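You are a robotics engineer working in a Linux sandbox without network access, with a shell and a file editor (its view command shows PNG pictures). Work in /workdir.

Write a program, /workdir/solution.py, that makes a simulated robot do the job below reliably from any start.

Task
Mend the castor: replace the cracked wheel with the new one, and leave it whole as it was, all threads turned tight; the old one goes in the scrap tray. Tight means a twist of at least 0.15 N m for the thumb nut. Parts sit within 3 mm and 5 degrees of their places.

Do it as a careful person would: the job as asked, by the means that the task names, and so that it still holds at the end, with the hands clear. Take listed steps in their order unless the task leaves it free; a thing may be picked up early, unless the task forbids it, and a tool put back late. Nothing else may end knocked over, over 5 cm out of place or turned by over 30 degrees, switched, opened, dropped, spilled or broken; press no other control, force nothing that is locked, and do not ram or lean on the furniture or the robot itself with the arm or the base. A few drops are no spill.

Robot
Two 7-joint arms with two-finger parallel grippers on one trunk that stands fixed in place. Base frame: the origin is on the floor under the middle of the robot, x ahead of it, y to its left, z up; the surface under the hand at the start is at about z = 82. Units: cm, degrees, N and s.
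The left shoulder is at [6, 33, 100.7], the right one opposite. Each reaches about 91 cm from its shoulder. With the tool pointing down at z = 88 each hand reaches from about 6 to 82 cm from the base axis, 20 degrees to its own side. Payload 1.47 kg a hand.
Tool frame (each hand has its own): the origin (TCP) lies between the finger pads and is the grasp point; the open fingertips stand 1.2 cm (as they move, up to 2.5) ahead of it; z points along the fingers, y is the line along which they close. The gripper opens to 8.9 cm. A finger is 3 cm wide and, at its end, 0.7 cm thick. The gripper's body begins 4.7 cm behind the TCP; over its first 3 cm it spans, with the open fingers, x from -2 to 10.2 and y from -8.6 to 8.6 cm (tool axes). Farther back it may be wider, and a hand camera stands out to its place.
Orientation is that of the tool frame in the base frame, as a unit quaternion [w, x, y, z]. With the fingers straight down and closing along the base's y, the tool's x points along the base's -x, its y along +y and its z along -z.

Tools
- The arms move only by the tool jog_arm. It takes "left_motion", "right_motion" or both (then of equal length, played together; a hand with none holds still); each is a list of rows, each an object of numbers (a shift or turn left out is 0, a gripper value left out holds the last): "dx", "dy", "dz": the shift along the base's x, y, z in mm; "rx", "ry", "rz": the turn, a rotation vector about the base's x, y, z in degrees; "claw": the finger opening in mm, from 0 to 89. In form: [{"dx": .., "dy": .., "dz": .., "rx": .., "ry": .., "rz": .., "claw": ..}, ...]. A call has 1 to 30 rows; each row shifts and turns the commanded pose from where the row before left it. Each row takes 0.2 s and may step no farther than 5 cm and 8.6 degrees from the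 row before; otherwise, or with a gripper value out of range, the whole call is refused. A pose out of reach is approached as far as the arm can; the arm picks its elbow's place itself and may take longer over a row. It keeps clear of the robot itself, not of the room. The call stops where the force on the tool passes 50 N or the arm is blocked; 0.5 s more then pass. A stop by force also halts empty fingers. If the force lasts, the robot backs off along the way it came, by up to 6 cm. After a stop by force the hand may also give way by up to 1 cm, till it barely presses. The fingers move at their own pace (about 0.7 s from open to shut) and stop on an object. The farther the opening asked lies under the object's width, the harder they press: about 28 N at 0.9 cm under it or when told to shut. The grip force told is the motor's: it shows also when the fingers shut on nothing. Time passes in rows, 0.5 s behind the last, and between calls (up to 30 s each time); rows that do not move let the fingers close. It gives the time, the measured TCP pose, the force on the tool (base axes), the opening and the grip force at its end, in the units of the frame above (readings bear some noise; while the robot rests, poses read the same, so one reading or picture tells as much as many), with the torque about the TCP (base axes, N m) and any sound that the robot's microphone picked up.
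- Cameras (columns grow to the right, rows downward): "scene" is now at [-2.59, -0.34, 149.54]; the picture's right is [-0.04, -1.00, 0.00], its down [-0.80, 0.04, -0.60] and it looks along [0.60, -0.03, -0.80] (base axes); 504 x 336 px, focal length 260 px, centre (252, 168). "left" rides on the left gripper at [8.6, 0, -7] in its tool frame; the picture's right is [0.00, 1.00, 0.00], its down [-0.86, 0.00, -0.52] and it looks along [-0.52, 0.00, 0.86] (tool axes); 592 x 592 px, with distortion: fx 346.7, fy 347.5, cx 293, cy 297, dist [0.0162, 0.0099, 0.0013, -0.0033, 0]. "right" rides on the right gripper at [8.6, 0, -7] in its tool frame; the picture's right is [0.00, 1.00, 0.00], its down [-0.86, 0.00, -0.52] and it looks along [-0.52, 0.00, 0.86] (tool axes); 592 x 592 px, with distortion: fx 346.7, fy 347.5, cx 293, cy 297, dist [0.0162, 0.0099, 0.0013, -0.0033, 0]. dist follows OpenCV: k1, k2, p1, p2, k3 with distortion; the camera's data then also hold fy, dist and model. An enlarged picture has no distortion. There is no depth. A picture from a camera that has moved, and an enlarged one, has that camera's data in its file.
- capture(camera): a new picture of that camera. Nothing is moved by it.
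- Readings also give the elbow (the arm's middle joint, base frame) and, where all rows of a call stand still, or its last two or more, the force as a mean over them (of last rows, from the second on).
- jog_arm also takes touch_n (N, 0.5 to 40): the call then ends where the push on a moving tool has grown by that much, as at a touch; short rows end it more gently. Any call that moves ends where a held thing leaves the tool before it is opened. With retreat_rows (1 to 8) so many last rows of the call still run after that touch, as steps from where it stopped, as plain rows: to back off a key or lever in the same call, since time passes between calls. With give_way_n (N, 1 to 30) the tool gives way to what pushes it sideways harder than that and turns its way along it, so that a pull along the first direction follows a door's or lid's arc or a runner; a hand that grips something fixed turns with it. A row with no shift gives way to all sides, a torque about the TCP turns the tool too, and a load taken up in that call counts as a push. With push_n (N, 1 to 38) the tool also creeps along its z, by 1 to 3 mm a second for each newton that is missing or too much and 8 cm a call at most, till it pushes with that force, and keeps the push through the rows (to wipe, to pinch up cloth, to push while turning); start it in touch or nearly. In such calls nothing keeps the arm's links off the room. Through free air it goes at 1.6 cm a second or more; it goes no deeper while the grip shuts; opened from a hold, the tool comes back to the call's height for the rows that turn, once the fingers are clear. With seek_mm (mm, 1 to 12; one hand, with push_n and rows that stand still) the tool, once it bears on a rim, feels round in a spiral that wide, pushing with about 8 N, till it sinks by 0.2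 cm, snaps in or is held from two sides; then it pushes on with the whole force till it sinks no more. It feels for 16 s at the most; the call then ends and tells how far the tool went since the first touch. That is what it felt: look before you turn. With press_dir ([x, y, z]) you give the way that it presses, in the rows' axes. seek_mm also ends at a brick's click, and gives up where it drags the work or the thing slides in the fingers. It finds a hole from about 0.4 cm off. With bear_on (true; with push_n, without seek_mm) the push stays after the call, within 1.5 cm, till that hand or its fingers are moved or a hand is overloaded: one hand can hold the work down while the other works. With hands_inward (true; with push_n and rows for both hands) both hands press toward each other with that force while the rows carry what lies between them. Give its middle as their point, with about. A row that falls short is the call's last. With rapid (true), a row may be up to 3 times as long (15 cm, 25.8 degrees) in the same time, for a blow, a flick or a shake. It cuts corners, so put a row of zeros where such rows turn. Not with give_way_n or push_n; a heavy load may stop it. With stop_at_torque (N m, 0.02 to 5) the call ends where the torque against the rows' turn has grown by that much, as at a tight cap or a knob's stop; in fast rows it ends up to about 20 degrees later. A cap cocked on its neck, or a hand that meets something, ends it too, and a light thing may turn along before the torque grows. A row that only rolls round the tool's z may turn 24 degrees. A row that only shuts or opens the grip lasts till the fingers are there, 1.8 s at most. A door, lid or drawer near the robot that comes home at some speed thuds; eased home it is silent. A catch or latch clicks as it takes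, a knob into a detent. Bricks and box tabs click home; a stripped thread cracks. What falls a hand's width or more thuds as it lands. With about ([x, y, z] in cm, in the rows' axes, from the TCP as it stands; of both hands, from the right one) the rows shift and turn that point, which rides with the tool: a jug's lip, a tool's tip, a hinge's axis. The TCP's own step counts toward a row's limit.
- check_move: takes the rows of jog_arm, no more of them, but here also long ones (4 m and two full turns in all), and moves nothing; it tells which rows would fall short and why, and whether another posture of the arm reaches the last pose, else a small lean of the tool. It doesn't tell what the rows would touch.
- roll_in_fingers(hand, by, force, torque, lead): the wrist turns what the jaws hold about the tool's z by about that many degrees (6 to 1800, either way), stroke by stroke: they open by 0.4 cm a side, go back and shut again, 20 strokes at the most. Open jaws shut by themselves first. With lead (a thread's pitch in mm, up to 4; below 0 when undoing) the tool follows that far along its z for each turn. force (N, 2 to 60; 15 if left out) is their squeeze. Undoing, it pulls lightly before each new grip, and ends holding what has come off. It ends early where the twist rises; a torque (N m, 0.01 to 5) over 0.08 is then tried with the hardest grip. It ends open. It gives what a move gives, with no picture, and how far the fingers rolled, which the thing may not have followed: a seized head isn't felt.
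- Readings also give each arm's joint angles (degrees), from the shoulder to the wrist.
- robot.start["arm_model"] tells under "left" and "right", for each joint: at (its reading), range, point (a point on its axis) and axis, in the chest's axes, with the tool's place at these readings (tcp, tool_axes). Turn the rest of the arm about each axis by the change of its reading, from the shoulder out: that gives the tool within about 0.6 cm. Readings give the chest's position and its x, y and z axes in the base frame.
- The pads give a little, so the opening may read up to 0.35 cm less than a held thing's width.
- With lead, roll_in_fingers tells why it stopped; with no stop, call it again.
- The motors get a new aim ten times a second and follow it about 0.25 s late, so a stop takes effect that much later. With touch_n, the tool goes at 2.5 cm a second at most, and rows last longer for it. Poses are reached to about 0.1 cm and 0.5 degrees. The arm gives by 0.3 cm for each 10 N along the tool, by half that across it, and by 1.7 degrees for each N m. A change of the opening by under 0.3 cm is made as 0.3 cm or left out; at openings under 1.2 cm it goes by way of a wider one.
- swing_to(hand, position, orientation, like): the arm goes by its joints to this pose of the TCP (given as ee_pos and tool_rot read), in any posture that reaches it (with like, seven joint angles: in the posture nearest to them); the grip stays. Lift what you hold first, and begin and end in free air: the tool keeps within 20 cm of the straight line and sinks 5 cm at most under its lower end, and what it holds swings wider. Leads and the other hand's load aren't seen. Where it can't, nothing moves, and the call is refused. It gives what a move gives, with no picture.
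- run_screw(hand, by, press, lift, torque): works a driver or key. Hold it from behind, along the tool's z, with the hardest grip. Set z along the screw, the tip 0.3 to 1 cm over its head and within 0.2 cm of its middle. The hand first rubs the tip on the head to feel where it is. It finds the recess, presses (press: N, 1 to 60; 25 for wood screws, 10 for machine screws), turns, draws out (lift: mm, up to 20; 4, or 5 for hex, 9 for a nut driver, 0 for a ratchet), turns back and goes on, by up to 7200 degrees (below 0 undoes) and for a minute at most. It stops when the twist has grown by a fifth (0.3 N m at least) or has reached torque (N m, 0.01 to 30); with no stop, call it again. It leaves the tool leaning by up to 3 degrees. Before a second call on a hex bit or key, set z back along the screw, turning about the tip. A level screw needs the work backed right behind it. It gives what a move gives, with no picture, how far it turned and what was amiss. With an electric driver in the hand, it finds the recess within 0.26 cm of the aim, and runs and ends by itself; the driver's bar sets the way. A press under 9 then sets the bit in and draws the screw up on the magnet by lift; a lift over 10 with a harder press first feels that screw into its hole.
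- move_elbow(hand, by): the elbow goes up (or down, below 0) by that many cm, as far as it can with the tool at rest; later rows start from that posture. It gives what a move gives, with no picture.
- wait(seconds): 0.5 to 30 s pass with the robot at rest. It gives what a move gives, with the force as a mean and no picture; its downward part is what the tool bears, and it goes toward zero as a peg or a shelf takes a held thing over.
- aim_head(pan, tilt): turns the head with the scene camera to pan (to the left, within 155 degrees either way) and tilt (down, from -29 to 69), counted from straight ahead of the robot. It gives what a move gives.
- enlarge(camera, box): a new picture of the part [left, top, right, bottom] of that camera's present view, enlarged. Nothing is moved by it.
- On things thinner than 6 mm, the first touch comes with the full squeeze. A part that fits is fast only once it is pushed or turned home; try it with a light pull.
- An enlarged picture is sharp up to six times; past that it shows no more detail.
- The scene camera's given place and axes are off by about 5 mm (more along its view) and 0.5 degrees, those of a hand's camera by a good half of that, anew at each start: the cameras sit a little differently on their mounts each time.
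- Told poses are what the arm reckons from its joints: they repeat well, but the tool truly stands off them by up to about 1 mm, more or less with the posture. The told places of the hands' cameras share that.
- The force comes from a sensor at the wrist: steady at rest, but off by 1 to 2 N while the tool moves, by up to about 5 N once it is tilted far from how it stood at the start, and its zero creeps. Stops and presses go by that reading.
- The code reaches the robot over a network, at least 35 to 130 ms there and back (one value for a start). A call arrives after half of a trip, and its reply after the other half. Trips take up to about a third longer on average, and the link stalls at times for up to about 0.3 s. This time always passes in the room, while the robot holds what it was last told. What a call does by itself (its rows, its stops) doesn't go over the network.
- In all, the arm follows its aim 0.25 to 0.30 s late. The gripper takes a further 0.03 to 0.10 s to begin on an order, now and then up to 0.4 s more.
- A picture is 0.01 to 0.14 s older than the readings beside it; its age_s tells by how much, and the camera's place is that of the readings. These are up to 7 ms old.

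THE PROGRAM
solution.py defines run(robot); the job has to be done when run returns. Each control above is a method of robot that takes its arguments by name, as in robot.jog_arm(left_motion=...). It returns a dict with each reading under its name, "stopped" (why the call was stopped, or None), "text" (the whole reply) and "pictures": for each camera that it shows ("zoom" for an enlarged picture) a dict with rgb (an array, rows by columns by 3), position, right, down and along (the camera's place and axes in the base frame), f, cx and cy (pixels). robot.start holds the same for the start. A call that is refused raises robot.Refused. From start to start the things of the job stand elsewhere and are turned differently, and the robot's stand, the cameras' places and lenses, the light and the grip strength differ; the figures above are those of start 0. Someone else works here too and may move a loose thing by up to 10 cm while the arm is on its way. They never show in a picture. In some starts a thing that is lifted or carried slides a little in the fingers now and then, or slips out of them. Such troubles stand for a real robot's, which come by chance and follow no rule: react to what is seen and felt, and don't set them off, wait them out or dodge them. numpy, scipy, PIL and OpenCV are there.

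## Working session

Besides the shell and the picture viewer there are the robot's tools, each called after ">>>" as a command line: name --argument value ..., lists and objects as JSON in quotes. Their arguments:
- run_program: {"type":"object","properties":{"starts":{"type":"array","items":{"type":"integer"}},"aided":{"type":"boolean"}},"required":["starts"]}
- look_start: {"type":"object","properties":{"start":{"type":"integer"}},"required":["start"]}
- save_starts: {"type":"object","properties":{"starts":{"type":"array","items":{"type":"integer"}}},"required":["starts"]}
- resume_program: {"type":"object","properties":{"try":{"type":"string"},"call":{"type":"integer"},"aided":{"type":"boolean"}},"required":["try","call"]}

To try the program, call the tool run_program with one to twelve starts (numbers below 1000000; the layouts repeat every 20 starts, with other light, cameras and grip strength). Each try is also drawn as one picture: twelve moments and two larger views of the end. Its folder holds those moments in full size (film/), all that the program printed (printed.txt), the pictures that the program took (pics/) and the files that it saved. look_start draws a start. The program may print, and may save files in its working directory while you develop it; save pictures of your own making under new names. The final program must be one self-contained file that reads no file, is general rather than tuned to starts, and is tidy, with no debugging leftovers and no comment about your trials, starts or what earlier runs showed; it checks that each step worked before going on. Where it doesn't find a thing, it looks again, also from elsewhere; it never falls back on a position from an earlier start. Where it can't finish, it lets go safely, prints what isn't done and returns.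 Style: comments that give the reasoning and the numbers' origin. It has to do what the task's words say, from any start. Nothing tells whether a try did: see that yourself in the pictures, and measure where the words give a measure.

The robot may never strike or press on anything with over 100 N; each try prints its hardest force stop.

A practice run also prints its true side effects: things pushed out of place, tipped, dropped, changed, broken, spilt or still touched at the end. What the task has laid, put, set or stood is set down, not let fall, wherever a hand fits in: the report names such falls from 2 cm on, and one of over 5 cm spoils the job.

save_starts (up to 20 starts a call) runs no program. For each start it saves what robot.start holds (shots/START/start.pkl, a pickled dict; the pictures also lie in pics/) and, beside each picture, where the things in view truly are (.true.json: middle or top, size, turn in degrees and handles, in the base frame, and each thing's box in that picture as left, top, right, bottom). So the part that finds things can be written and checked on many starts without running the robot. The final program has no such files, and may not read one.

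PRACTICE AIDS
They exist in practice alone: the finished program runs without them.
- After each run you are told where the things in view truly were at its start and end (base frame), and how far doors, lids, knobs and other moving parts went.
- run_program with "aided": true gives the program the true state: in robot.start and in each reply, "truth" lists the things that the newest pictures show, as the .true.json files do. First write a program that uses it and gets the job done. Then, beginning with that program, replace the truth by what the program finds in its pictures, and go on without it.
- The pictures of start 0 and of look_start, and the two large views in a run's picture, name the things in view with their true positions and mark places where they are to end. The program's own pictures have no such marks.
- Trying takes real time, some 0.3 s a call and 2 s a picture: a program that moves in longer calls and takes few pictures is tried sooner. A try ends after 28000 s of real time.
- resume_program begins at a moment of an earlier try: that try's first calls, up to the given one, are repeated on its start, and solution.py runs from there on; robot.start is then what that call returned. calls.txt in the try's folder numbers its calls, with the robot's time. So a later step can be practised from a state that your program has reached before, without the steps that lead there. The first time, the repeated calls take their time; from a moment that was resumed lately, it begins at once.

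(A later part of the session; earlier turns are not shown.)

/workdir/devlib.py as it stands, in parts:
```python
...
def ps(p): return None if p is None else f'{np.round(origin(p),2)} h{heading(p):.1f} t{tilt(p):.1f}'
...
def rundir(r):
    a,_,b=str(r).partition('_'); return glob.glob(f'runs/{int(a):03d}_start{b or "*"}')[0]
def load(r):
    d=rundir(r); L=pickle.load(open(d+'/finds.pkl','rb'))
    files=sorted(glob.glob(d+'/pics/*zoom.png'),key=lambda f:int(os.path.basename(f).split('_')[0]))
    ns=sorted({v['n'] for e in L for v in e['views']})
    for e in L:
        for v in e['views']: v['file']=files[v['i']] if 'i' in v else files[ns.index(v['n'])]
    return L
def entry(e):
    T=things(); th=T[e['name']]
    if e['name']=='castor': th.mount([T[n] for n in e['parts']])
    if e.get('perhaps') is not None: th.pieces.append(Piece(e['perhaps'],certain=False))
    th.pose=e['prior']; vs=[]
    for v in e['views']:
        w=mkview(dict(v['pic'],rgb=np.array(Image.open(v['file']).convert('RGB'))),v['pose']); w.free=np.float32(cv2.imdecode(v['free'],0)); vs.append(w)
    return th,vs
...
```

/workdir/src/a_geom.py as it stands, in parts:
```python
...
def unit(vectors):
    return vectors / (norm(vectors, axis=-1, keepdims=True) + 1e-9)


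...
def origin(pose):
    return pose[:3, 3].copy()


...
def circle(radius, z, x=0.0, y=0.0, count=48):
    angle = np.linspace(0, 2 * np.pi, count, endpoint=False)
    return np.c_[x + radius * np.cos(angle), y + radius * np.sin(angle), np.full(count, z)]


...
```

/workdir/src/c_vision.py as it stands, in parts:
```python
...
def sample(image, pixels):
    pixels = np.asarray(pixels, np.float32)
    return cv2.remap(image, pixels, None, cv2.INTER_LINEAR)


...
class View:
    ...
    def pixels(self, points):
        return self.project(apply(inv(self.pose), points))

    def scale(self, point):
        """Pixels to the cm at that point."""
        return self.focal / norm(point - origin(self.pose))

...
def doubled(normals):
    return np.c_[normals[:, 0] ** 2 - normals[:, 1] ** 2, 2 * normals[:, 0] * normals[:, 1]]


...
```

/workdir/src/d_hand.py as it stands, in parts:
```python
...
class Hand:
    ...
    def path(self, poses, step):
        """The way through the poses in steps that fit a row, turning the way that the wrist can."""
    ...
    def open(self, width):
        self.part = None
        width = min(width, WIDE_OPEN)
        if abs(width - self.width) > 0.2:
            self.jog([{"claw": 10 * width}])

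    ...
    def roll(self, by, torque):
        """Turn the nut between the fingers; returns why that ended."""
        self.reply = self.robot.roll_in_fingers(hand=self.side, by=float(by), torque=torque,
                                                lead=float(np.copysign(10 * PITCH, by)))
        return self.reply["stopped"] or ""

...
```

```bash
cd /workdir && cat src/f_job.py
```

```text
# ---------------------------------------------------------------------------
# The job.
# ---------------------------------------------------------------------------

ATTEMPTS = 10       # per step
SEATED = 0.2        # the task allows 0.3 cm
TIGHT = 0.24        # N m: well over the 0.15 asked for, and under the 0.35 at which the pads slip
LOOSENING = 0.6     # N m: all that the pads can give
RUNNING = 0.15      # N m: ample for a loose nut, which takes 0.03


class Repair:
    def __init__(self, robot):
        self.robot = robot
        self.hands = [Hand(robot, "right"), Hand(robot, "left")]
        self.hand = self.hands[0]       # the one at work; the other is parked
        self.old, self.new = make_wheel("cracked wheel", "grey"), make_wheel("new wheel", "orange")
        self.plate, self.nut, self.tray = make_plate(), make_nut(), Tray()
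        self.castor = Castor([self.old, self.plate, self.nut])
        self.bench = None
        self.failed_grips, self.failed_spots = [], []
        self.torque = TIGHT

    # Knowing where things are

    def survey(self):
        """Find the castor, the tray and the new wheel with the scene camera, to a cm or two."""
        for hand in self.hands:
            hand.park()
        things, views = (self.castor, self.tray, self.new), []
        for head_tilt, pan in itertools.product((55, 45, 65), (0, 35, -35)):
            self.robot.aim_head(pan=pan, tilt=head_tilt)
            picture = self.robot.enlarge(camera="scene", box=[126, 84, 378, 252])["pictures"]["zoom"]
            views.append(View(picture, camera_pose(picture, BENCH_Z)))
            for thing in things:
                if thing.pose is None:
                    thing.pose = find_shifted(thing, views[-1:], shift(50, 0, -thing.lowest(np.eye(4))), 50)
            missing = [thing.name for thing in things if thing.pose is None]
            if not missing and len(views) >= 3:
                self.bench = Bench(views, things)
                self.hand = min(self.hands, key=lambda hand: (
                    not hand.reaches(self.castor.pose), max(apart(hand.shoulder, thing.pose) for thing in things)))
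                return
        raise Stuck("cannot find the " + " or the ".join(missing))

    def heights(self, without=None):
        loose = [part for part in (self.old, self.new, self.plate, self.nut)
                 if part not in self.castor.parts and part is not without]
        return height_plan([self.castor, self.tray] + loose)

    @contextlib.contextmanager
    def free_spot(self, part=None):
        """A spot before the castor, where both hands can get at a part; the open fingers take 2 cm
        round it. Unless all goes well there, the next one is chosen elsewhere."""
        spot = self.bench.free_spot(self.heights(part), origin(self.castor.pose) - [6, 0, 0],
                                    (part.radius if part else 1) + 2, self.failed_spots)
        self.failed_spots.append(spot)
        yield spot
        self.failed_spots.clear()

    def lose(self, thing):
        """The castor or the tray is nowhere near where it was: survey the bench again."""
        thing.pose = None
        self.survey()
        raise Mishap(f"the {thing.name} is not where it was")

    def use(self, hand):
        if hand is not self.hand:
            self.hand.park()
            self.hand = hand
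        if not hand.calibrated:
            with self.free_spot() as spot:
                hand.feel_bench(spot)
            if not hand.calibrate(self.castor):
                self.lose(self.castor)
        return hand

    def hover(self, pose, height=TRAVEL_Z, angle=None):
        """Bring an open hand over the pose, by default facing as the castor does."""
        hand = self.use(min(self.hands, key=lambda hand: max(REACH, apart(hand.shoulder, pose)) + 0.1 * (hand is not self.hand)))
        wanted = heading(self.castor.pose) if angle is None else hand.sign * angle
        hand.hover(np.r_[pose[:2, 3], height], wanted)

    def glance(self, thing):
        """Look closely where the thing was. If it is gone from there, look as far as someone may
        have moved it (10 cm), and closely again. Returns the view that shows it, or None."""
        for reach in (1.2, 12, 1.2, 12, 1.2):
            view = self.hand.look(thing.middle(), thing.radius + reach)
            pose = find_shifted(thing, [view], thing.pose, reach)
            if pose is not None:
                thing.pose = pose
                if reach < 12:
                    return view
            elif reach == 12:
                break
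        return None

    def follow(self, thing):
        """Bring the castor's or the tray's pose up to date, from higher up if need be."""
        for height in (TRAVEL_Z, 25):
            self.hover(thing.pose, height)
            if self.glance(thing):
                return
        self.lose(thing)

    def on_stud(self, part):
        bore = part.pose @ shift(-part.seat[0, 3])
        return apart(bore, self.castor.pose) < 0.5 and tilt(bore) < 8 and part.lowest(part.pose) < STUD_TOP + 0.4

    def gap(self, part):
        """How far a part on the stud is over its seat."""
        return part.pose[2, 3] - part.seat[2, 3]

    def see(self, part):
        """Update the part's pose from where the hand is; tells whether the part was seen."""
        if not self.on_stud(part):
            return self.glance(part) is not None
        view = self.glance(self.castor)
        seat = self.castor.pose @ part.seat
        places = origin(seat) + grid([0], [0], np.arange(0, STUD_TOP - part.lowest(seat) + 0.1, 0.1))
        pose = view and find(part, [view], [seat], places, ON_STUD, blur=0.05)
        if pose is not None:
            part.pose = pose
        return pose is not None

    def locate(self, part):
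        if not part.astray:
            self.hover(part.pose)
            if self.see(part):
                return
        self.follow(self.castor)
        last = part.pose
        around = [shift(*at) for at in grid(last[0, 3] + span(40, 20), last[1, 3] + span(60, 20), [0])]
        for centre in [last] + sorted(around, key=lambda centre: apart(centre, last)):
            if centre[0, 3] > 18 and min(apart(hand.shoulder, centre) for hand in self.hands) < REACH:
                pose = self.look_round(part, centre, 14, 20, (0, 120, 240))
                pose = pose if pose is None else self.look_round(part, pose, 1.5, TRAVEL_Z, (240, 120, 0))
                if pose is not None:
                    part.pose, part.astray = levelled(pose) if tilt(pose) < 3 else pose, False
                    return
        raise Stuck(f"cannot find the {part.name}")

    def look_round(self, part, centre, reach, height, angles):
        """One view leaves height and lean in doubt, so look from three sides."""
        views = []
        for angle in angles:
            self.hover(centre, height, angle)
            views.append(self.hand.look(origin(centre), part.radius + reach))
        return find_fallen(part, views, centre, reach)

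    # Taking, carrying and putting down

    def choose_grip(self, part, goal):
        """The grip that best gets the part to the goal; its hand becomes the one at work."""
        on_stud, choices = self.on_stud(part), []
        for grip, hand in itertools.product(possible_grips(part, self.heights(part), self.bench), self.hands):
            if hand.reaches(grip.pose):
                there = goal @ inv(part.pose) @ grip.pose if part.period else hand.upright(origin(goal), 0)
                arrives = hand.reaches(there)
                failures = sum(norm(grip.pose - pose) < 0.8 for pose in self.failed_grips)
                cost = (grip.cost + abs(wrap(heading(grip.pose) - heading(self.castor.pose))) / 120 + failures
                        + (hand is not self.hand) + 3 * (not arrives) + 10 * (on_stud and not grip.plain))
                choices.append((hand, grip._replace(cost=cost, plain=grip.plain and arrives)))
        while choices:
            hand, grip = min(choices, key=lambda choice: choice[1].cost)
            if self.use(hand).can_travel(grip.pose):
                return grip
            choices = [choice for choice in choices
                       if choice[0] is not hand or norm((choice[1].pose - grip.pose)[:3, :3]) > 0.4]
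        raise Stuck(f"the {part.name} is out of reach")

    def approach(self, part, goal):
        """Put the open fingers round the part, with a last look from just over it."""
        grip = self.choose_grip(part, goal)
        hand, planned_for = self.hand, part.pose
        self.failed_grips.append(grip.pose)
        hand.open(grip.opening)
        hand.travel(grip.pose @ shift(z=4))
        part.astray = not self.see(part)
        change = part.pose @ inv(planned_for)
        if part.astray or apart(part.pose, planned_for) > 0.6 or norm(turn_vector(change)) > 10:
            raise Mishap(f"the {part.name} has moved")
        part.astray = True
        hand.go(change @ grip.pose @ shift(z=3), change @ grip.pose, **CAREFUL)
        part.astray = False
        return grip

    def pick(self, part, goal):
        """Take the part; tells whether it is held so that it can go straight to the goal."""
        on_stud = self.on_stud(part)
        grip = self.unscrew() if part is self.nut and on_stud else self.approach(part, goal)
        self.hand.grip(part, grip.width)
        if on_stud:
            # The housing is not fixed: a part that jams must not lift it.
            self.hand.go(shift(z=STUD_TOP + 0.7 - part.lowest(part.pose)) @ self.hand.pose, **BRISK)
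        self.failed_grips.clear()
        return grip.plain

    def carry(self, goal):
        """Take the held part to over the goal (a pose of the hand). It passes low, so that a slip does
        no harm, but clear of a wheel, which someone may have moved anywhere."""
        hand, part = self.hand, self.hand.part
        heights = np.maximum(cv2.dilate(self.heights(part), disc(2.0)), np.float32(self.new.height - 0.5))
        hull = part.pieces[0].hull[::4]
        load = np.vstack([apply(hand.held, np.vstack([hull, hull / 2])), HAND_BODY] + finger_solids(hand.width))
        way = []
        for pose in hand.path([goal], 1.5):
            points = apply(pose, load)
            lift = (read_plan(heights, points) - points[:, 2]).max() + 1.2
            if self.bench.unseen(points + [0, 0, lift]).mean() > 0.03:
                lift = max(lift, TRAVEL_Z - pose[2, 3])
            way.append(shift(z=lift) @ pose)
        hand.go(*way, step=2.0)

    def hand_pose_for(self, spot):
        """The pose of the hand in which the held part rests on that spot."""
        hand = self.hand
        wanted = heading(self.castor.pose) - (heading(hand.held) if hand.part.period else 0)
        pose = hand.upright(0, wanted) @ turn(y=pitch_to_lay(hand.held))
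        held = pose @ hand.held
        return placed(pose, spot - np.r_[held[:2, 3], hand.part.lowest(held)])

    def set_down(self, spot):
        """From over the spot, lower the part until it bears, and only then let go."""
        hand, part = self.hand, self.hand.part
        pose = self.hand_pose_for(spot)
        hand.go(shift(z=1.2) @ pose, **CAREFUL)
        if not hand.move(shift(z=-1) @ pose, **GENTLE):
            raise Mishap(f"nothing bears the {part.name}")
        if part.lowest(part.pose) > spot[2] + 0.6:
            raise Mishap(f"something lies under the {part.name}")
        hand.open(hand.width + 1.6)
        part.astray = tilt(part.pose) > 10
        part.pose = placed(levelled(part.pose), np.r_[part.pose[:2, 3], spot[2] + part.height / 2])

    def lay_aside(self):
        with self.free_spot(self.hand.part) as spot:
            self.carry(self.hand_pose_for(spot))
            self.set_down(spot)

    def sight(self, target):
        """Measure the held part and its target in one picture, so that the camera's errors cancel."""
        view = self.hand.look(target.middle() + [0, 0, 2], target.radius + 1)
        self.hand.measure_held(view)
        pose = find_shifted(target, [view], target.pose, 1.2)
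        if pose is None:
            raise Mishap(f"the {target.name} is not where it was")
        target.pose = pose

    def slide_on(self, part):
        """Line the held part up with the stud, and lower it as far as it goes."""
        hand, castor = self.hand, self.castor
        bottom = part.lowest(part.seat)
        rest = THREAD_RUN if part is self.nut else 0.0
        clear = STUD_TOP + 0.8 - bottom

        def hand_at(gap):
            seat = shift(z=gap) @ castor.pose @ part.seat
            if not part.period:
                seat = hand.upright(origin(seat), heading(castor.pose)) @ turn(z=heading(hand.held))
            return seat @ inv(hand.held)

        self.carry(hand_at(clear))
        for _ in range(4):
            self.sight(castor)
            if tilt(hand.held) > 8:
                raise Mishap(f"the {part.name} sits askew in the fingers")
            hand.go(hand_at(clear), step=0.5)
            hand.move(hand_at(clear - 0.1), hand_at(rest - 0.3), **GENTLE)
            if self.gap(part) > rest + 0.15:
                hand.jog([{}] * 5, push_n=8, seek_mm=3)
            if self.gap(part) < rest + 0.15:
                hand.open(hand.width + 1.6)
                return
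            hand.go(shift(z=clear - self.gap(part)) @ hand.pose, **BRISK)
        raise Mishap(f"the {part.name} does not go on")

    # The thread

    def unscrew(self):
        """Undo the nut, seeing each time that it has risen; ends with the fingers round the free nut."""
        nut = self.nut
        while True:
            grip = self.approach(nut, self.castor.pose)
            held, before = inv(self.hand.pose) @ nut.pose, self.gap(nut)
            turns_left = (THREAD_RUN - before) / PITCH
            if not self.on_stud(nut) or turns_left < 0.6 and self.ease_off():
                return grip
            torque = LOOSENING if turns_left > 3 else RUNNING
            if "come off" in self.hand.roll(-360 * np.clip(turns_left + 1, 1, 3), torque):
                nut.pose = self.hand.pose @ held
                return grip
            self.locate(nut)
            if self.on_stud(nut) and self.gap(nut) < min(before + PITCH / 2, THREAD_RUN - PITCH) or turns_left < 0.6:
                raise Mishap("the thumb nut does not come off")
            self.failed_grips.clear()

    def ease_off(self):
        """At the very end of its thread the nut may catch, and then yields only to a steady, light
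        pull. So pull and turn a little, by turns. Tells whether it came away."""
        hand, nut = self.hand, self.nut
        hand.go(hand.upright(origin(hand.pose), hand.middle_heading - 120))
        pull = max(1.0, 3 - float(hand.reading("ft_force")[2]))     # 3 N does not lift the castor
        hand.grip(nut, nut.width)
        for _ in range(7):
            before = self.gap(nut)
            hand.jog([{}] * 10, push_n=pull, press_dir=[0, 0, 1])
            if self.gap(nut) > before + 0.3:                        # the arm alone gives 0.1 cm
                return True
            hand.jog([{"rz": 5}] * 7, stop_at_torque=0.1)
        hand.open(hand.width + 1.6)
        return False

    def screw_down(self):
        """Run the nut down for as long as it is seen to sink; tells whether the twist was reached."""
        while True:
            self.approach(self.nut, self.castor.pose)
            before = self.gap(self.nut)
            tight = "torque asked for" in self.hand.roll(1080, self.torque)
            self.locate(self.nut)
            if tight or not self.on_stud(self.nut) or self.gap(self.nut) > before - PITCH / 2:
                return tight
            self.failed_grips.clear()

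    # The steps. Each looks first, and tells whether it saw its work done; if not, it does it.

    def seated(self, part):
        miss = inv(self.castor.pose @ part.seat) @ part.pose
        return norm(origin(miss)) < SEATED and (norm(turn_vector(miss)) if part.period else tilt(miss)) < 4

    def uncover(self, part):
        """From now on the topmost part is a thing of its own."""
        if part in self.castor.parts:
            self.use(self.hand)
            self.castor.mount(self.castor.parts[:-1], perhaps=part)
            part.pose = self.castor.pose @ part.seat

    def take_off(self, part):
        self.uncover(part)
        self.locate(part)
        if apart(part.pose, self.castor.pose) > 5 + part.radius and part.lowest(part.pose) < 0.3 and tilt(part.pose) < 3:
            return True
        self.pick(part, part.pose)
        self.lay_aside()
        return False

    def scrap(self, part):
        self.uncover(part)
        self.follow(self.tray)
        self.locate(part)
        if self.tray.contains(part):
            return True
        if not self.pick(part, self.tray.pose):
            self.lay_aside()
            return False
        for _ in range(3):
            spot = origin(self.tray.pose) + [0, 0, TRAY_FLOOR]
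            self.carry(self.hand_pose_for(spot))
            self.sight(self.tray)
            if apart(self.tray.pose, shift(*spot)) < 0.6:
                self.set_down(spot)
                return False
        raise Mishap("the scrap tray does not stay put")

    def fit(self, part):
        self.castor.mount(self.castor.parts, perhaps=part)
        self.locate(part)
        if self.seated(part):
            self.castor.mount(self.castor.parts + [part])
            return True
        self.put_on(part)
        return False

    def put_on(self, part):
        if self.pick(part, self.castor.pose @ part.seat):
            self.slide_on(part)
        else:
            self.lay_aside()

    def fasten(self, nut):
        self.castor.mount(self.castor.parts, perhaps=nut)
        self.locate(nut)
        tight = self.on_stud(nut) and self.screw_down()
        if not self.seated(nut):
            self.put_on(nut)        # or start it afresh, if it has not taken the thread
            return False
        if not tight:
            self.torque = max(0.18, self.torque - 0.02)
            raise Mishap("the fingers slip on the thumb nut")
        return True

    def let_go(self):
        """Leave the hand empty and clear, without letting anything fall or dragging the castor."""
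        hand = self.hand
        for _ in range(3):
            if hand.part and not self.on_stud(hand.part):
                with contextlib.suppress(Mishap):
                    self.lay_aside()
        if hand.part:
            with contextlib.suppress(Mishap):
                hand.move(shift(z=-hand.pose[2, 3]) @ hand.pose, **GENTLE)
            hand.open(hand.width + 1.6)
        hand.rise()

    def see_through(self, step, part):
        for _ in range(ATTEMPTS):
            try:
                if step(part):
                    return
            except Mishap as mishap:
                print(f"Trying again: {mishap}.")
                self.let_go()
        raise Stuck("too many attempts went wrong")


def run(robot):
    repair = Repair(robot)
    to_do = [("take the thumb nut off", repair.take_off, repair.nut),
             ("take the cover plate off", repair.take_off, repair.plate),
             ("put the cracked wheel in the scrap tray", repair.scrap, repair.old),
             ("fit the new wheel", repair.fit, repair.new),
             ("put the cover plate back", repair.fit, repair.plate),
             ("screw the thumb nut on tight", repair.fasten, repair.nut)]
    try:
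        repair.survey()
        while to_do:
            repair.see_through(*to_do[0][1:])
            print(f"Done: {to_do.pop(0)[0]}.")
    except (Stuck, robot.Refused) as reason:
        print(f"Stopped: {reason}. Not done: {'; '.join(step[0] for step in to_do)}.")
        repair.let_go()
    repair.hand.park()
```

```bash
cd /workdir && cat devwrap.py x_common.py x.py devlib.py zooms.py show.py log.sh; ls runs | tail -30
```

```text
# ======================= dev logging (not part of the final program) =======================
import time as _time, pickle as _pickle, traceback as _tb
_S = dict(truth=None, n=0, t=0, pics=0, robot=None, job=None)
def _ps(p): return None if p is None else f'{np.round(origin(p),2).tolist()} h{heading(p):.1f} t{tilt(p):.1f}'
_NAMES = {'castor':'castor housing','cover plate':'black cover plate','new wheel':'wheel'}
def _true(name):
    t=_S['truth']
    if t is None: return None
    if isinstance(t,dict): t=t['things']
    for x in t:
        if x['name']==_NAMES.get(name,name): return x
class _Spy:
    def __init__(s,r): s._r=r; s.start=dict(r.start); s.Refused=r.Refused; s.start['pictures']={c:(r.start.get('pictures') or {}).get(c) or r.capture(camera=c)['pictures'][c] for c in ('left','right')}
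    def __getattr__(s,name):
        f=getattr(s._r,name)
        def call(**k):
            if _S['pics']>150: raise RuntimeError('DEV CAP')
            r=f(**k); _S['n']+=1
            if 'time' in r: _S['t']=r['time']
            if name=='enlarge': _S['truth']=r.get('truth'); _S['pics']+=1
            h=k.get('hand') or ('left' if 'left_motion' in k else 'right' if 'right_motion' in k else None)
            if name=='check_move':
                if 'short' in r['text']: print('  check',r['text'][:130])
            elif h:
                o={a:b for a,b in k.items() if not a.endswith('motion') and a!='hand'}
                q=r[h+'_tool_rot']; P=np.eye(4); P[:3,:3]=Rotation.from_quat(np.roll(q,-1)).as_matrix(); P=P@turn(y=180)
                print(f"  #{_S['n']} t{r['time']:.0f} {name[:4]} {h[0]} n{len(k.get(h+'_motion',[]))} {o or ''} {r[h+'_ee_pos']} h{heading(P):.1f} t{tilt(P):.1f} j7 {r[h+'_joint angles'][6]} w{r[h+'_grip_width']} g{r[h+'_grip_force']} F{r[h+'_ft_force']}",(r['stopped'] or '')[:110], r.get('sound') or r.get('sounds') or '')
                if name.startswith('roll') or 'seek_mm' in k: print('      ',{a:b for a,b in r.items() if not a.startswith(('left','right','chest','head','text','truth','pictures','time'))})
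            return r
        return call
_View_init=View.__init__
def _vi(s,picture,pose): _View_init(s,picture,pose); s.rgb=picture['rgb']; s.n=_S['n']; s.i=_S['pics']-1; s.pic={k:picture[k] for k in ('f','cx','cy')}; s.truth=_S['truth']
View.__init__=_vi
_find=find
_LOG=[]
def find(thing,views,turns,places,leeway,*a,**k):
    t0=_time.process_time(); p=_find(thing,views,turns,places,leeway,*a,**k)
    x=_true(thing.name); e=''
    if x is not None:
        c=np.array(x['centre'])-[0,0,82]
        if p is None: e=f"TRUE {c.round(2).tolist()} tilt {x.get('tilt')}"
        else:
            m=apply(p,np.array([1.,0,3.4])) if thing.name=='castor' else apply(p,np.array([0,0,1.25])) if thing.name=='scrap tray' else origin(p)
            e=f"ERR {(m-c).round(2).tolist()} dyaw {wrap(heading(p)-x['yaw']-90) if thing.period else 0:.1f} truetilt {x.get('tilt')}"
    kind={id(LEVEL):'level',id(FREE):'free',id(ON_STUD):'stud',id(IN_HAND):'hand'}.get(id(leeway))
    print(f"  find {thing.name} [{kind}] v{[v.n for v in views]} n{len(places)}: {_ps(p)} s{0 if p is None else score(thing,views,p):.2f} {_time.process_time()-t0:.1f}s {e}")
    _LOG.append(dict(name=thing.name,kind=kind,parts=[q.name for q in getattr(thing,'parts',[])],perhaps=None if thing.pieces[-1].certain else thing.pieces[-1].hull,pose=p,prior=thing.pose,true=x,turns=turns if len(turns)<40 else None,places=places if len(places)<400 else None,a=a,k=k,
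        views=[dict(n=v.n,i=v.i,pose=v.pose,pic=v.pic,free=cv2.imencode('.png',np.uint8(v.free))[1]) for v in views]))
    return p
_cal=Hand.calibrate
def _c(s,castor):
    _cal(s,castor); x=_true('castor')
    print('  CAL',s.side,'bench',round(s.bench_z,3),origin(s.camera_error).round(2),turn_vector(s.camera_error).round(2),_ps(castor.pose),x and (x['centre'],x['yaw']))
Hand.calibrate=_c
_B=Bench.__init__
def _b(s,views,things):
    _B(s,views,things); cv2.imwrite('plan.png',np.uint8(np.dstack([s.bare*200,height_plan(things)*35,s.bare*0])).transpose(1,0,2)[::-1,::-1])
Bench.__init__=_b
def _trace(cls,name):
    f=getattr(cls,name)
    def g(s,*a,**k):
        if cls is Repair: _S['job']=s
        print(f"> {name} {[x.name for x in a if hasattr(x,'name')]}"); r=f(s,*a,**k)
        if name=='approach': print('  GRIP',round(r.cost,2),_ps(r.pose),round(r.opening,1),r.plain)
        if name=='measure_held': print('  HELD',origin(s.held).round(2),turn_vector(s.held@turn(z=-heading(s.held))).round(1),round(heading(s.held),1))
        if name=='grip': print('  held',origin(s.held).round(2))
        return r
    setattr(cls,name,g)
for _n in 'survey locate approach pick carry set_down slide_on unscrew screw_down let_go look_round'.split(): _trace(Repair,_n)
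for _n in 'measure_held grip'.split(): _trace(Hand,_n)
_run=run
def run(robot):
    t0=_time.process_time()
    with open('log.txt','w') as f, contextlib.redirect_stdout(f):
        try: _run(_Spy(robot))
        except Exception: print('CRASH',_tb.format_exc())
    text=open('log.txt').read()
    print(' | '.join(l[:70] for l in text.splitlines() if l.startswith(('Trying','Stopped'))), 'DONE',text.count('Done:'), text[text.find('CRASH'):][-600:] if 'CRASH' in text else '')
    _pickle.dump(_LOG,open('finds.pkl','wb'))
    print('END robot time',_S['t'],'calls',_S['n'],'pics',_S['pics'],'cpu',round(_time.process_time()-t0))
def _quick(robot, mounted, cal, bench_z, at, new):
    """Job state for a resumed experiment."""
    job=Repair(robot); h=job.hand; h.bench_z=bench_z; h.calibrated=True; h.camera_error=nudge(cal)
    job.castor.pose=shift(*at); job.tray.pose=shift(at[0],at[1]+18); job.new.pose=shift(*new,1.09)
    for p in job.castor.parts: p.pose=job.castor.pose@p.seat
    job.castor.mount(job.castor.parts[:mounted])
    job.bench=Bench.__new__(Bench); job.bench.eye=np.array([-2,0,67.]); job.bench.bare=np.float32((CELLS[...,0]>at[0]-19)&(CELLS[...,0]<at[0]+10)&(CELLS[...,1]<at[1]+26))
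    return job
_ff=find_fallen
def find_fallen(part,views,pose,reach):
    p=_ff(part,views,pose,reach)
    if p is not None and not part.reversible:
        q=refine(part,views,p@shift(z=.19)@turn(x=180),FREE,np.eye(4),(0.2,0.12,0.08))
        print('  FACE',_ps(p),round(score(part,views,p),3),'other',_ps(q),round(score(part,views,q),3),'true',_true(part.name) and _true(part.name).get('tilt'))
    return p
def _run(robot):
    job=_quick(robot,2,[-0.01,-0.18,-0.2,-0.08,-0.06,0.3],82.009,(47.7,-8.2),(42.1,-21.3)); h=job.hand; nut=job.nut
    nut.pose=shift(39.6,-11.1,.75); job.locate(nut)
    def oblique():
        for a,back in ((0,0),(0,6),(-30,4)):
            h.travel(placed(turn(y=a),origin(nut.pose)+[-back,0,5.5])); v=h.look(origin(nut.pose),2.5)
            find(nut,[v],[nut.pose],origin(nut.pose)[None],LEVEL)
    oblique(); job.look_round(nut,nut.pose,1.5,TRAVEL_Z,(240,120,0))
    nut.pose=nut.pose@turn(x=180)
    job.pick(nut,nut.pose); job.lay_aside(); job.locate(nut)
    job.pick(nut,nut.pose); job.lay_aside(); print('Done: flipped')
    job.locate(nut); oblique()
    job.uncover(job.plate)
    for part in (job.plate,job.new):
        job.locate(part); job.pick(part,part.pose); h.rise()
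        robot.aim_head(pan=-10,tilt=35)
        for a in (40,85):
            h.move(shift(36,-6,40)@turn(y=a))
            p=robot.capture(camera='scene')['pictures']['scene']; q=apply(inv(camera_pose(p,82)),origin(part.pose))
            u,v=252+260*q[0]/q[2],168+260*q[1]/q[2]
            robot.enlarge(camera='scene',box=[int(u-39),int(v-26),int(u+39),int(v+26)])
        h.move(shift(36,-8,20)); job.lay_aside(); h.rise()
import pickle,json,time,glob,sys
from PIL import Image
for f in sorted(glob.glob('src/*.py')): exec(compile(open(f).read(),f,'exec'))
def told(pic,bench=82):
    T=np.eye(4); T[:3,:3]=Rotation.from_matrix(np.c_[pic['right'],pic['down'],pic['along']]).as_matrix(); T[:3,3]=pic['position']; T[2,3]-=bench; return T
def mkview(pic,pose):
    v=View(pic,pose); v.rgb=pic['rgb']; return v
def draw(v,items):
    im=(v.rgb*(0.6+0.4*v.free[...,None])).astype('u1')
    for th,pose in items:
        if pose is None: continue
        T=inv(v.pose)@pose; P=v.outline(th.pieces,T,0.15)[0]
        for q in v.project(apply(T,P)): cv2.circle(im,tuple((q*16).round().astype(int)),10,(0,255,0),-1,cv2.LINE_AA,4)
    return im
def sheet(ims,cols,size=None,out='pics/a.png'):
    ims=[Image.fromarray(i) for i in ims]
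    if size: ims=[i.resize((size,int(size*i.height/i.width)),Image.LANCZOS) for i in ims]
    w=max(i.width for i in ims);h=max(i.height for i in ims)
    M=Image.new('RGB',(w*cols,h*((len(ims)+cols-1)//cols)))
    for k,i in enumerate(ims): M.paste(i,(w*(k%cols),h*(k//cols)))
    M.save(out)
def ps(p): return None if p is None else f'{np.round(origin(p),2)} h{heading(p):.1f} t{tilt(p):.1f}'
import os
def things():
    old,new,plate,nut=make_wheel('cracked wheel','grey'),make_wheel('new wheel','orange'),make_plate(),make_nut()
    return {t.name:t for t in (old,new,plate,nut,Tray(),Castor([old,plate,nut]))}
def rundir(r):
    a,_,b=str(r).partition('_'); return glob.glob(f'runs/{int(a):03d}_start{b or "*"}')[0]
def load(r):
    d=rundir(r); L=pickle.load(open(d+'/finds.pkl','rb'))
    files=sorted(glob.glob(d+'/pics/*zoom.png'),key=lambda f:int(os.path.basename(f).split('_')[0]))
    ns=sorted({v['n'] for e in L for v in e['views']})
    for e in L:
        for v in e['views']: v['file']=files[v['i']] if 'i' in v else files[ns.index(v['n'])]
    return L
def entry(e):
    T=things(); th=T[e['name']]
    if e['name']=='castor': th.mount([T[n] for n in e['parts']])
    if e.get('perhaps') is not None: th.pieces.append(Piece(e['perhaps'],certain=False))
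    th.pose=e['prior']; vs=[]
    for v in e['views']:
        w=mkview(dict(v['pic'],rgb=np.array(Image.open(v['file']).convert('RGB'))),v['pose']); w.free=np.float32(cv2.imdecode(v['free'],0)); vs.append(w)
    return th,vs
def drawfit(v,th,pose):
    im=(v.rgb*(0.6+0.4*v.free[...,None])).astype('u1')
    if pose is None: return im
    T=inv(v.pose)@pose; P,N,off,clear,inview=v.match(th.pieces,T,0.12)
    for q,n,o,c,i in zip(v.project(apply(T,P)),N,off,clear,inview):
        ok=abs(o)<max(1.5,0.08*v.scale(origin(pose)))
        col=(90,90,255) if i<.5 else (255,255,0) if c<.5 else (0,255,0) if ok else (255,0,0)
        cv2.circle(im,tuple((q*16).round().astype(int)),20,col,-1,cv2.LINE_AA,4)
    return im
exec(open('devlib.py').read())
fs=sorted(glob.glob(rundir(sys.argv[1])+'/pics/*zoom.png'),key=lambda f:int(os.path.basename(f).split('_')[0]))
if sys.argv[2:]: fs=[fs[int(i)] for i in sys.argv[2:]]
sheet([np.array(Image.open(f).convert('RGB')) for f in fs],min(3,len(fs)),450)
exec(open('devlib.py').read())
L=load(sys.argv[1]); want=[int(a) for a in sys.argv[2:]]; ims=[]
for e in L:
    if e['views'][0]['n'] in want:
        th,vs=entry(e)
        for v in vs: ims.append(drawfit(v,th,e['pose'] if e['pose'] is not None else e['prior']))
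sheet(ims,min(3,len(ims)) if len(ims)!=4 else 2,None if len(ims)<=6 else 500)
#!/bin/bash
# log.sh RUN START [from-regex] : condensed log
f=/workdir/runs/$(printf %03d $1)_start$2/log.txt
awk "/${3:-.}/,0" $f | cut -c1-${W:-175}
005_start0
006_start0
007_start0
008_start0
009_start0
010_start0
011_start0
012_start0
013_start0
014_start0
015_start0
016_start0
017_start0
018_start0
018_start1
019_start18
019_start2
019_start3
019_start4
019_start5
019_start6
020_start3
021_start18
022_start3
023_start3
024_start3
025_start3
026_start3
027_start3
028_start3
```

```bash
cd /workdir && python3 - <<'E'
exec(open('devlib.py').read())
L=load('28_3')
for e in L: print(e['name'],e['kind'],[(v['n'],v['i']) for v in e['views']],ps(e['pose']))
fs=sorted(glob.glob(rundir('28_3')+'/pics/*zoom.png'),key=lambda f:int(os.path.basename(f).split('_')[0]))
print([(i,Image.open(f).size) for i,f in enumerate(fs) if i>24])
E
```

```text
thumb nut level [(2, 0)] [ 39.56 -11.1    0.75] h1.1 t0.0
thumb nut level [(5, 1)] [ 39.52 -11.05   0.75] h2.9 t0.0
thumb nut level [(9, 2)] [ 39.4  -11.07   0.75] h0.2 t0.0
thumb nut level [(13, 3)] [ 39.26 -11.01   0.75] h2.2 t0.0
thumb nut free [(17, 4), (19, 5), (21, 6)] [ 39.64 -11.1    0.56] h6.0 t0.3
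thumb nut level [(27, 7)] [ 39.66 -10.98   0.75] h14.5 t180.0
castor level [(37, 8)] [47.68 -8.22 -0.  ] h2.1 t0.0
thumb nut free [(39, 9), (41, 10), (43, 11)] [37.57 -7.78  1.31] h11.8 t89.0
thumb nut free [(45, 12), (47, 13), (49, 14)] [37.34 -7.78  1.25] h-26.9 t90.2
thumb nut level [(54, 15)] [37.3  -7.76  1.26] h-17.4 t90.1
castor level [(64, 16)] [47.71 -8.23 -0.  ] h2.1 t0.0
thumb nut free [(66, 17), (68, 18), (70, 19)] [37.1  -8.34  0.73] h26.1 t0.9
thumb nut free [(72, 20), (74, 21), (76, 22)] [37.1  -8.34  0.64] h9.5 t0.3
thumb nut level [(79, 23)] [37.13 -8.28  0.64] h7.9 t0.0
thumb nut level [(83, 24)] [37.24 -8.28  0.64] h8.0 t0.0
thumb nut level [(87, 25)] [37.35 -8.23  0.64] h2.4 t0.0
castor level [(90, 26)] [47.7  -8.25 -0.  ] h2.1 t0.0
cover plate stud [(90, 26)] [49.44 -8.17  5.3 ] h1.8 t0.5
castor level [(95, 27)] [47.73 -8.21 -0.  ] h2.1 t0.0
cover plate stud [(95, 27)] [49.47 -8.13  5.29] h2.0 t0.7
new wheel level [(115, 30)] [ 42.09 -21.36   1.09] h-1.6 t0.0
new wheel level [(120, 31)] [ 42.12 -21.32   1.09] h-1.0 t0.0
[(25, (592, 592)), (26, (592, 592)), (27, (592, 592)), (28, (592, 592)), (29, (504, 336)), (30, (504, 336)), (31, (592, 592)), (32, (592, 592)), (33, (504, 336)), (34, (504, 336))]
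```

```bash
cd /workdir && python3 zooms.py 28_3 1 2 3 23 24 25 && cp pics/a.png pics/b.png && python3 zooms.py 28_3 28 29 30 32 33 34; ls runs/028_start3/pics | grep zoom | sort -n | head -5
```

```text
171_zoom.json
171_zoom.png
175_zoom.json
175_zoom.png
178_zoom.json
```

View /workdir/pics/b.png

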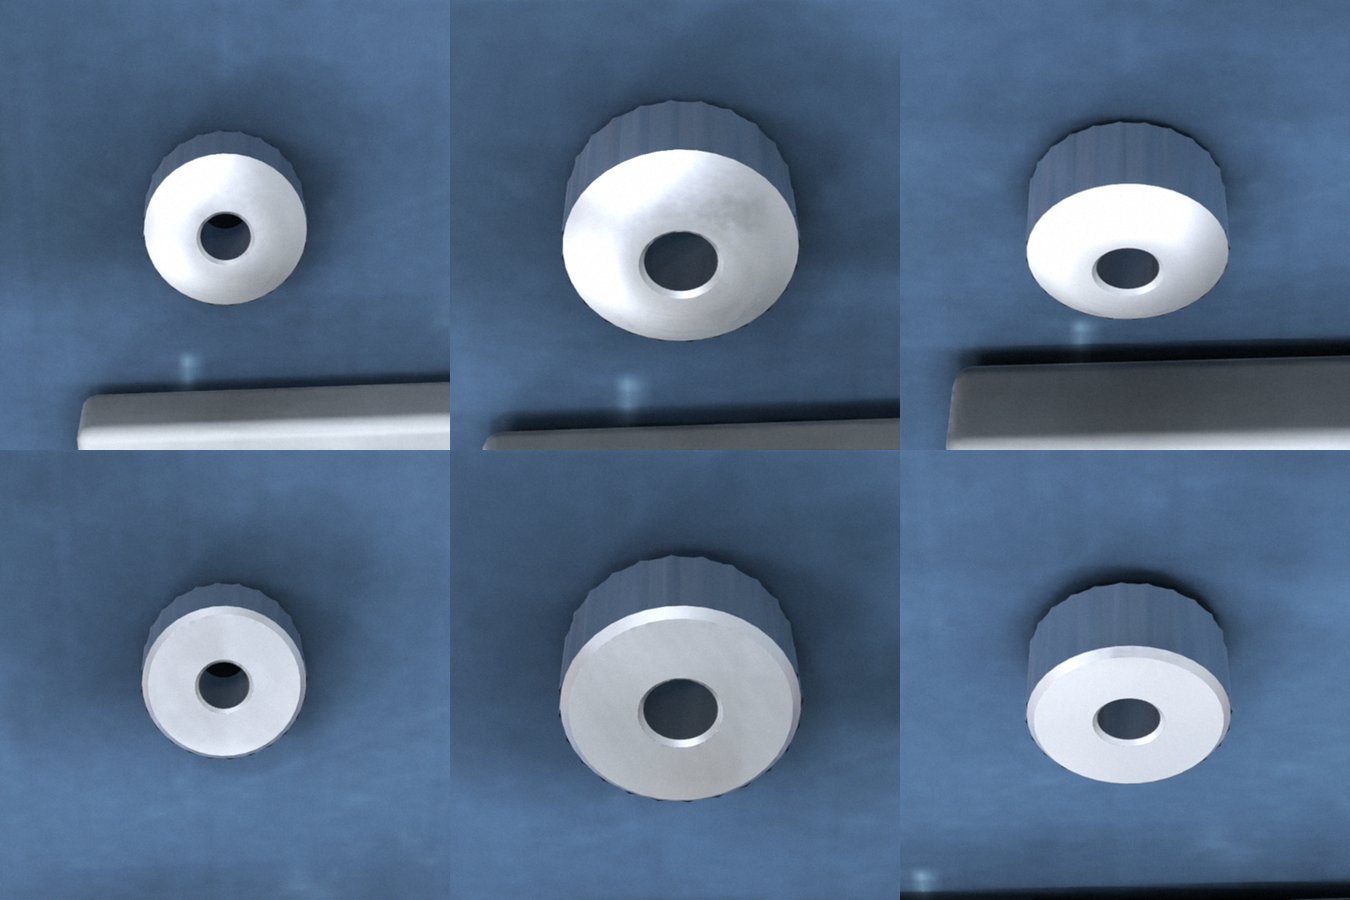

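View /workdir/pics/a.png

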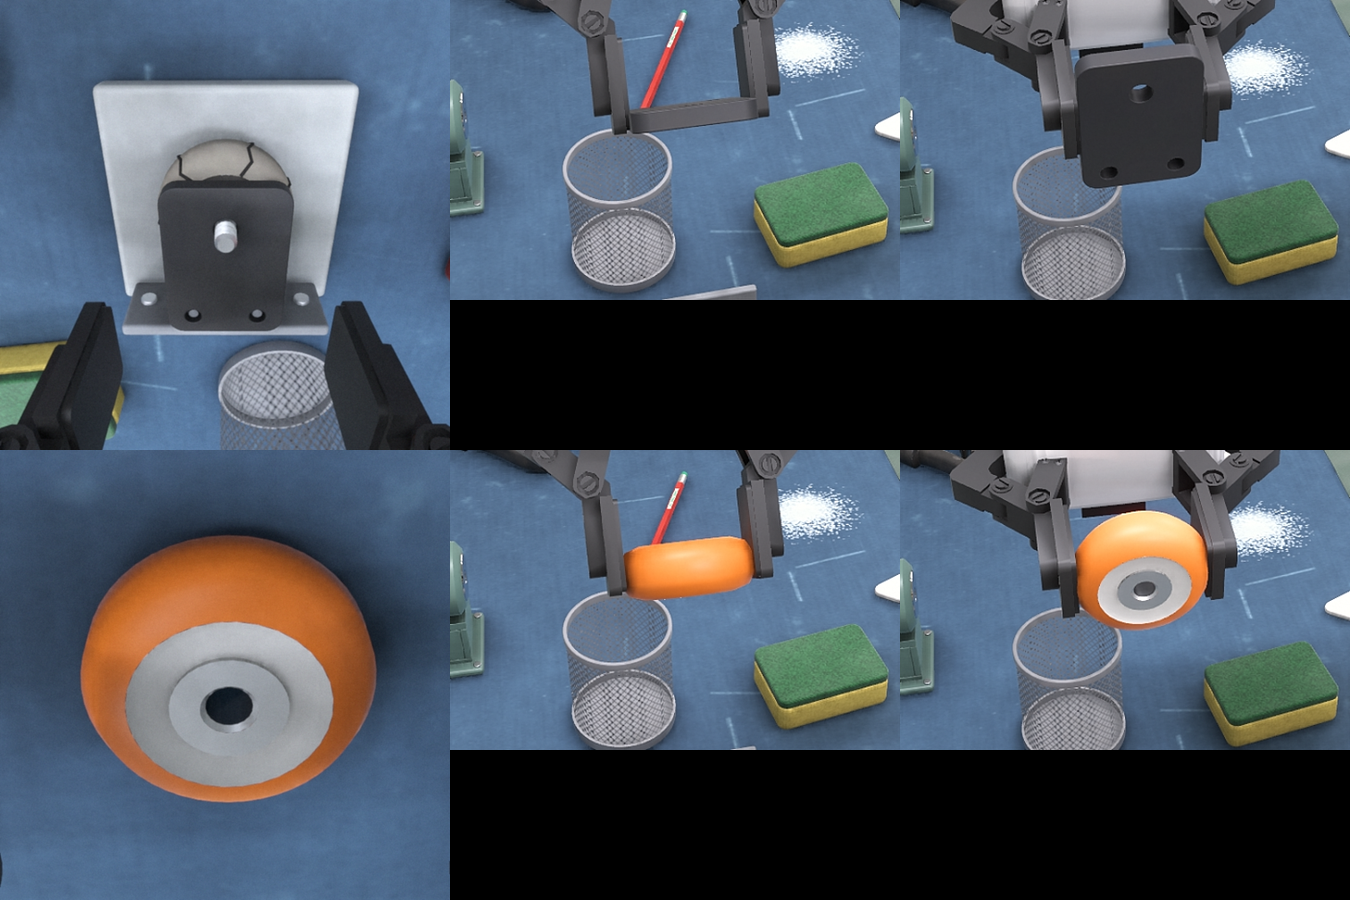

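```bash
cd /workdir && cat > t10.py <<'E'
exec(open('devlib.py').read())
L=load('28_3')
def get(n):
    e=[e for e in L if e['views'][0]['n']==n and e['name']=='thumb nut'][0]; return e,entry(e)[1]
def ring(view,c,r,z,reach):
    # fit a level circle at height z to edges: returns x,y,r
    p=np.array([c[0],c[1],r])
    for it in range(6):
        P=circle(p[2],z,p[0],p[1],90); flat=view.pixels(P); N=unit((np.roll(flat,-1,0)-np.roll(flat,1,0))[:,::-1]*[1,-1])
        R=max(2,int(reach*(1 if it<2 else .5)*view.scale(P[0]))); st=np.arange(-R,R+1,.25)
        ed=sample(view.edges,flat[:,None]+N[:,None]*st[:,None]); s=(ed*doubled(N)[:,None]).sum(2)
        off=st[s.argmax(1)]
        J=np.column_stack([((view.pixels(circle(p[2]+d[2],z,p[0]+d[0],p[1]+d[1],90))-flat)*N).sum(1)/1e-3 for d in np.eye(3)*1e-3])
        w=np.ones(len(off))
        for _ in range(5):
            d=np.linalg.lstsq(J*w[:,None],off*w,rcond=None)[0]; w=1/np.sqrt(1+((off-J@d)/.7)**2)
        p=p+d
    return p
for name,ns,zs in (('flip',(5,9,13,17),(1.2,1.45)),('up',(79,83,87,72),(1.42,1.45))):
    rows={0:[],1:[]}
    for n in ns:
        e,vs=get(n)
        c=np.array(e['true']['centre'])
        for v in vs:
            out=[]
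            for k,(r,z) in enumerate(zip((1.38,.42),zs)):
                p=ring(v,c,r,z,.15); eye=origin(v.pose); d=(p[:2]-eye[:2])/(eye[2]-z)
                rows[k].append((p,d,z)); out.append(np.r_[p[:2]-c[:2],p[2]].round(3))
            print(name,v.n,c[2],d.round(2),out,'rise',round(((out[1]-out[0])[:2]@d)/(d@d)+zs[1]-zs[0],3))
    for k in rows:
        A=np.vstack([np.c_[np.eye(2),d] for p,d,z in rows[k]]); b=np.concatenate([p[:2] for p,d,z in rows[k]])
        s=np.linalg.lstsq(A,b,rcond=None)[0]; print(name,k,'xy',s[:2].round(3),'z',round(zs[k]+s[2],3))
E
python3 t10.py
```

```text
Traceback (most recent call last):
  File "/workdir/t10.py", line 29, in <module>
    print(name,v.n,c[2],d.round(2),out,'rise',round(((out[1]-out[0])[:2]@d)/(d@d)+zs[1]-zs[0],3))
               ^^^
AttributeError: 'View' object has no attribute 'n'
```

```bash
cd /workdir && sed -i 's/print(name,v.n,/print(name,n,/' t10.py && python3 t10.py
```

```text
flip 5 82.7 [0.72 0.  ] [array([ 0.042, -0.015,  1.276]), array([-0.312, -0.004,  0.309])] rise -0.24
flip 9 82.7 [1.25 0.01] [array([ 0.245, -0.117,  1.449]), array([-0.119,  0.065,  0.553])] rise -0.04
flip 13 82.7 [2.3  0.01] [array([-0.042,  0.049,  1.315]), array([-0.119,  0.06 ,  0.448])] rise 0.217
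flip 17 82.7 [-0.21  0.37] [array([3.800e-02, 1.000e-03, 1.387e+00]), array([ 0.049, -0.063,  0.514])] rise 0.106
flip 17 82.7 [-0.22 -0.37] [array([-0.143, -0.055,  1.401]), array([-0.131, -0.044,  0.438])] rise 0.213
flip 17 82.7 [ 0.42 -0.  ] [array([-0.148, -0.056,  1.413]), array([-0.157, -0.054,  0.437])] rise 0.229
flip 0 xy [ 39.564 -11.132] z 1.25
flip 1 xy [ 39.489 -11.107] z 1.421
up 79 82.7 [0.75 0.  ] [array([-0.052, -0.062,  1.317]), array([ 0.072, -0.019,  0.588])] rise 0.196
up 83 82.7 [1.24 0.01] [array([ 0.035, -0.197,  1.424]), array([-0.196,  0.03 ,  0.561])] rise -0.156
up 87 82.7 [2.32 0.02] [array([0.01 , 0.07 , 1.316]), array([-0.261,  0.072,  0.444])] rise -0.087
up 72 82.7 [-0.21  0.37] [array([0.005, 0.08 , 1.452]), array([ 0.088, -0.148,  0.478])] rise -0.536
up 72 82.7 [-0.21 -0.38] [array([ 0.011, -0.115,  1.372]), array([-0.001, -0.133,  0.452])] rise 0.08
up 72 82.7 [ 0.43 -0.  ] [array([-0.092, -0.08 ,  1.378]), array([-0.074, -0.097,  0.44 ])] rise 0.073
up 0 xy [37.069 -8.351] z 1.444
up 1 xy [37.122 -8.349] z 1.333
```

```bash
cd /workdir && sed -i "s/c=np.array(e\['true'\]\['centre'\])/c=np.array([39.64,-11.1,0] if name=='flip' else [37.1,-8.34,0])+(0 if len(vs)>1 else np.array([0,.07,0]))/; s/for it in range(6):/for it in range(10):/; s/1 if it<2 else .5/1.5 if it<3 else 1 if it<6 else .5/" t10.py && python3 t10.py && python3 zooms.py 28_3 4 5 6 20 21 22 12 13 14
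```

```text
flip 5 0.0 [0.75 0.01] [array([-0.248, -0.076,  1.016]), array([-0.024,  0.065,  0.657])] rise 0.552
flip 9 0.0 [1.25 0.01] [array([ 0.469, -0.005,  1.444]), array([-0.159, -0.006,  0.553])] rise -0.253
flip 13 0.0 [2.3  0.02] [array([-0.073, -0.022,  1.321]), array([-0.162, -0.01 ,  0.447])] rise 0.211
flip 17 0.0 [-0.21  0.37] [array([0.269, 0.011, 1.448]), array([-0.109, -0.141,  0.522])] rise 0.386
flip 17 0.0 [-0.22 -0.37] [array([-0.182, -0.055,  1.401]), array([-0.17 , -0.045,  0.439])] rise 0.215
flip 17 0.0 [ 0.42 -0.  ] [array([-0.188, -0.056,  1.413]), array([-0.197, -0.053,  0.437])] rise 0.229
flip 0 xy [ 39.623 -11.099] z 1.234
flip 1 xy [ 39.511 -11.096] z 1.438
up 79 0.0 [0.74 0.  ] [array([-0.229, -0.12 ,  1.146]), array([-0.025, -0.059,  0.686])] rise 0.305
up 83 0.0 [1.24 0.01] [array([0.039, 0.003, 1.674]), array([-0.195, -0.001,  0.56 ])] rise -0.159
up 87 0.0 [2.32 0.02] [array([-0.727,  0.04 ,  1.199]), array([-0.262,  0.04 ,  0.444])] rise 0.231
up 72 0.0 [-0.22  0.36] [array([ 0.005, -0.029,  1.439]), array([-0.01 , -0.296,  0.1  ])] rise -0.5
up 72 0.0 [-0.21 -0.38] [array([ 0.011, -0.075,  1.373]), array([-0.001, -0.093,  0.452])] rise 0.08
up 72 0.0 [ 0.43 -0.  ] [array([-0.092, -0.04 ,  1.378]), array([-0.074, -0.057,  0.44 ])] rise 0.073
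up 0 xy [37.094 -8.342] z 1.192
up 1 xy [37.087 -8.382] z 1.337
```

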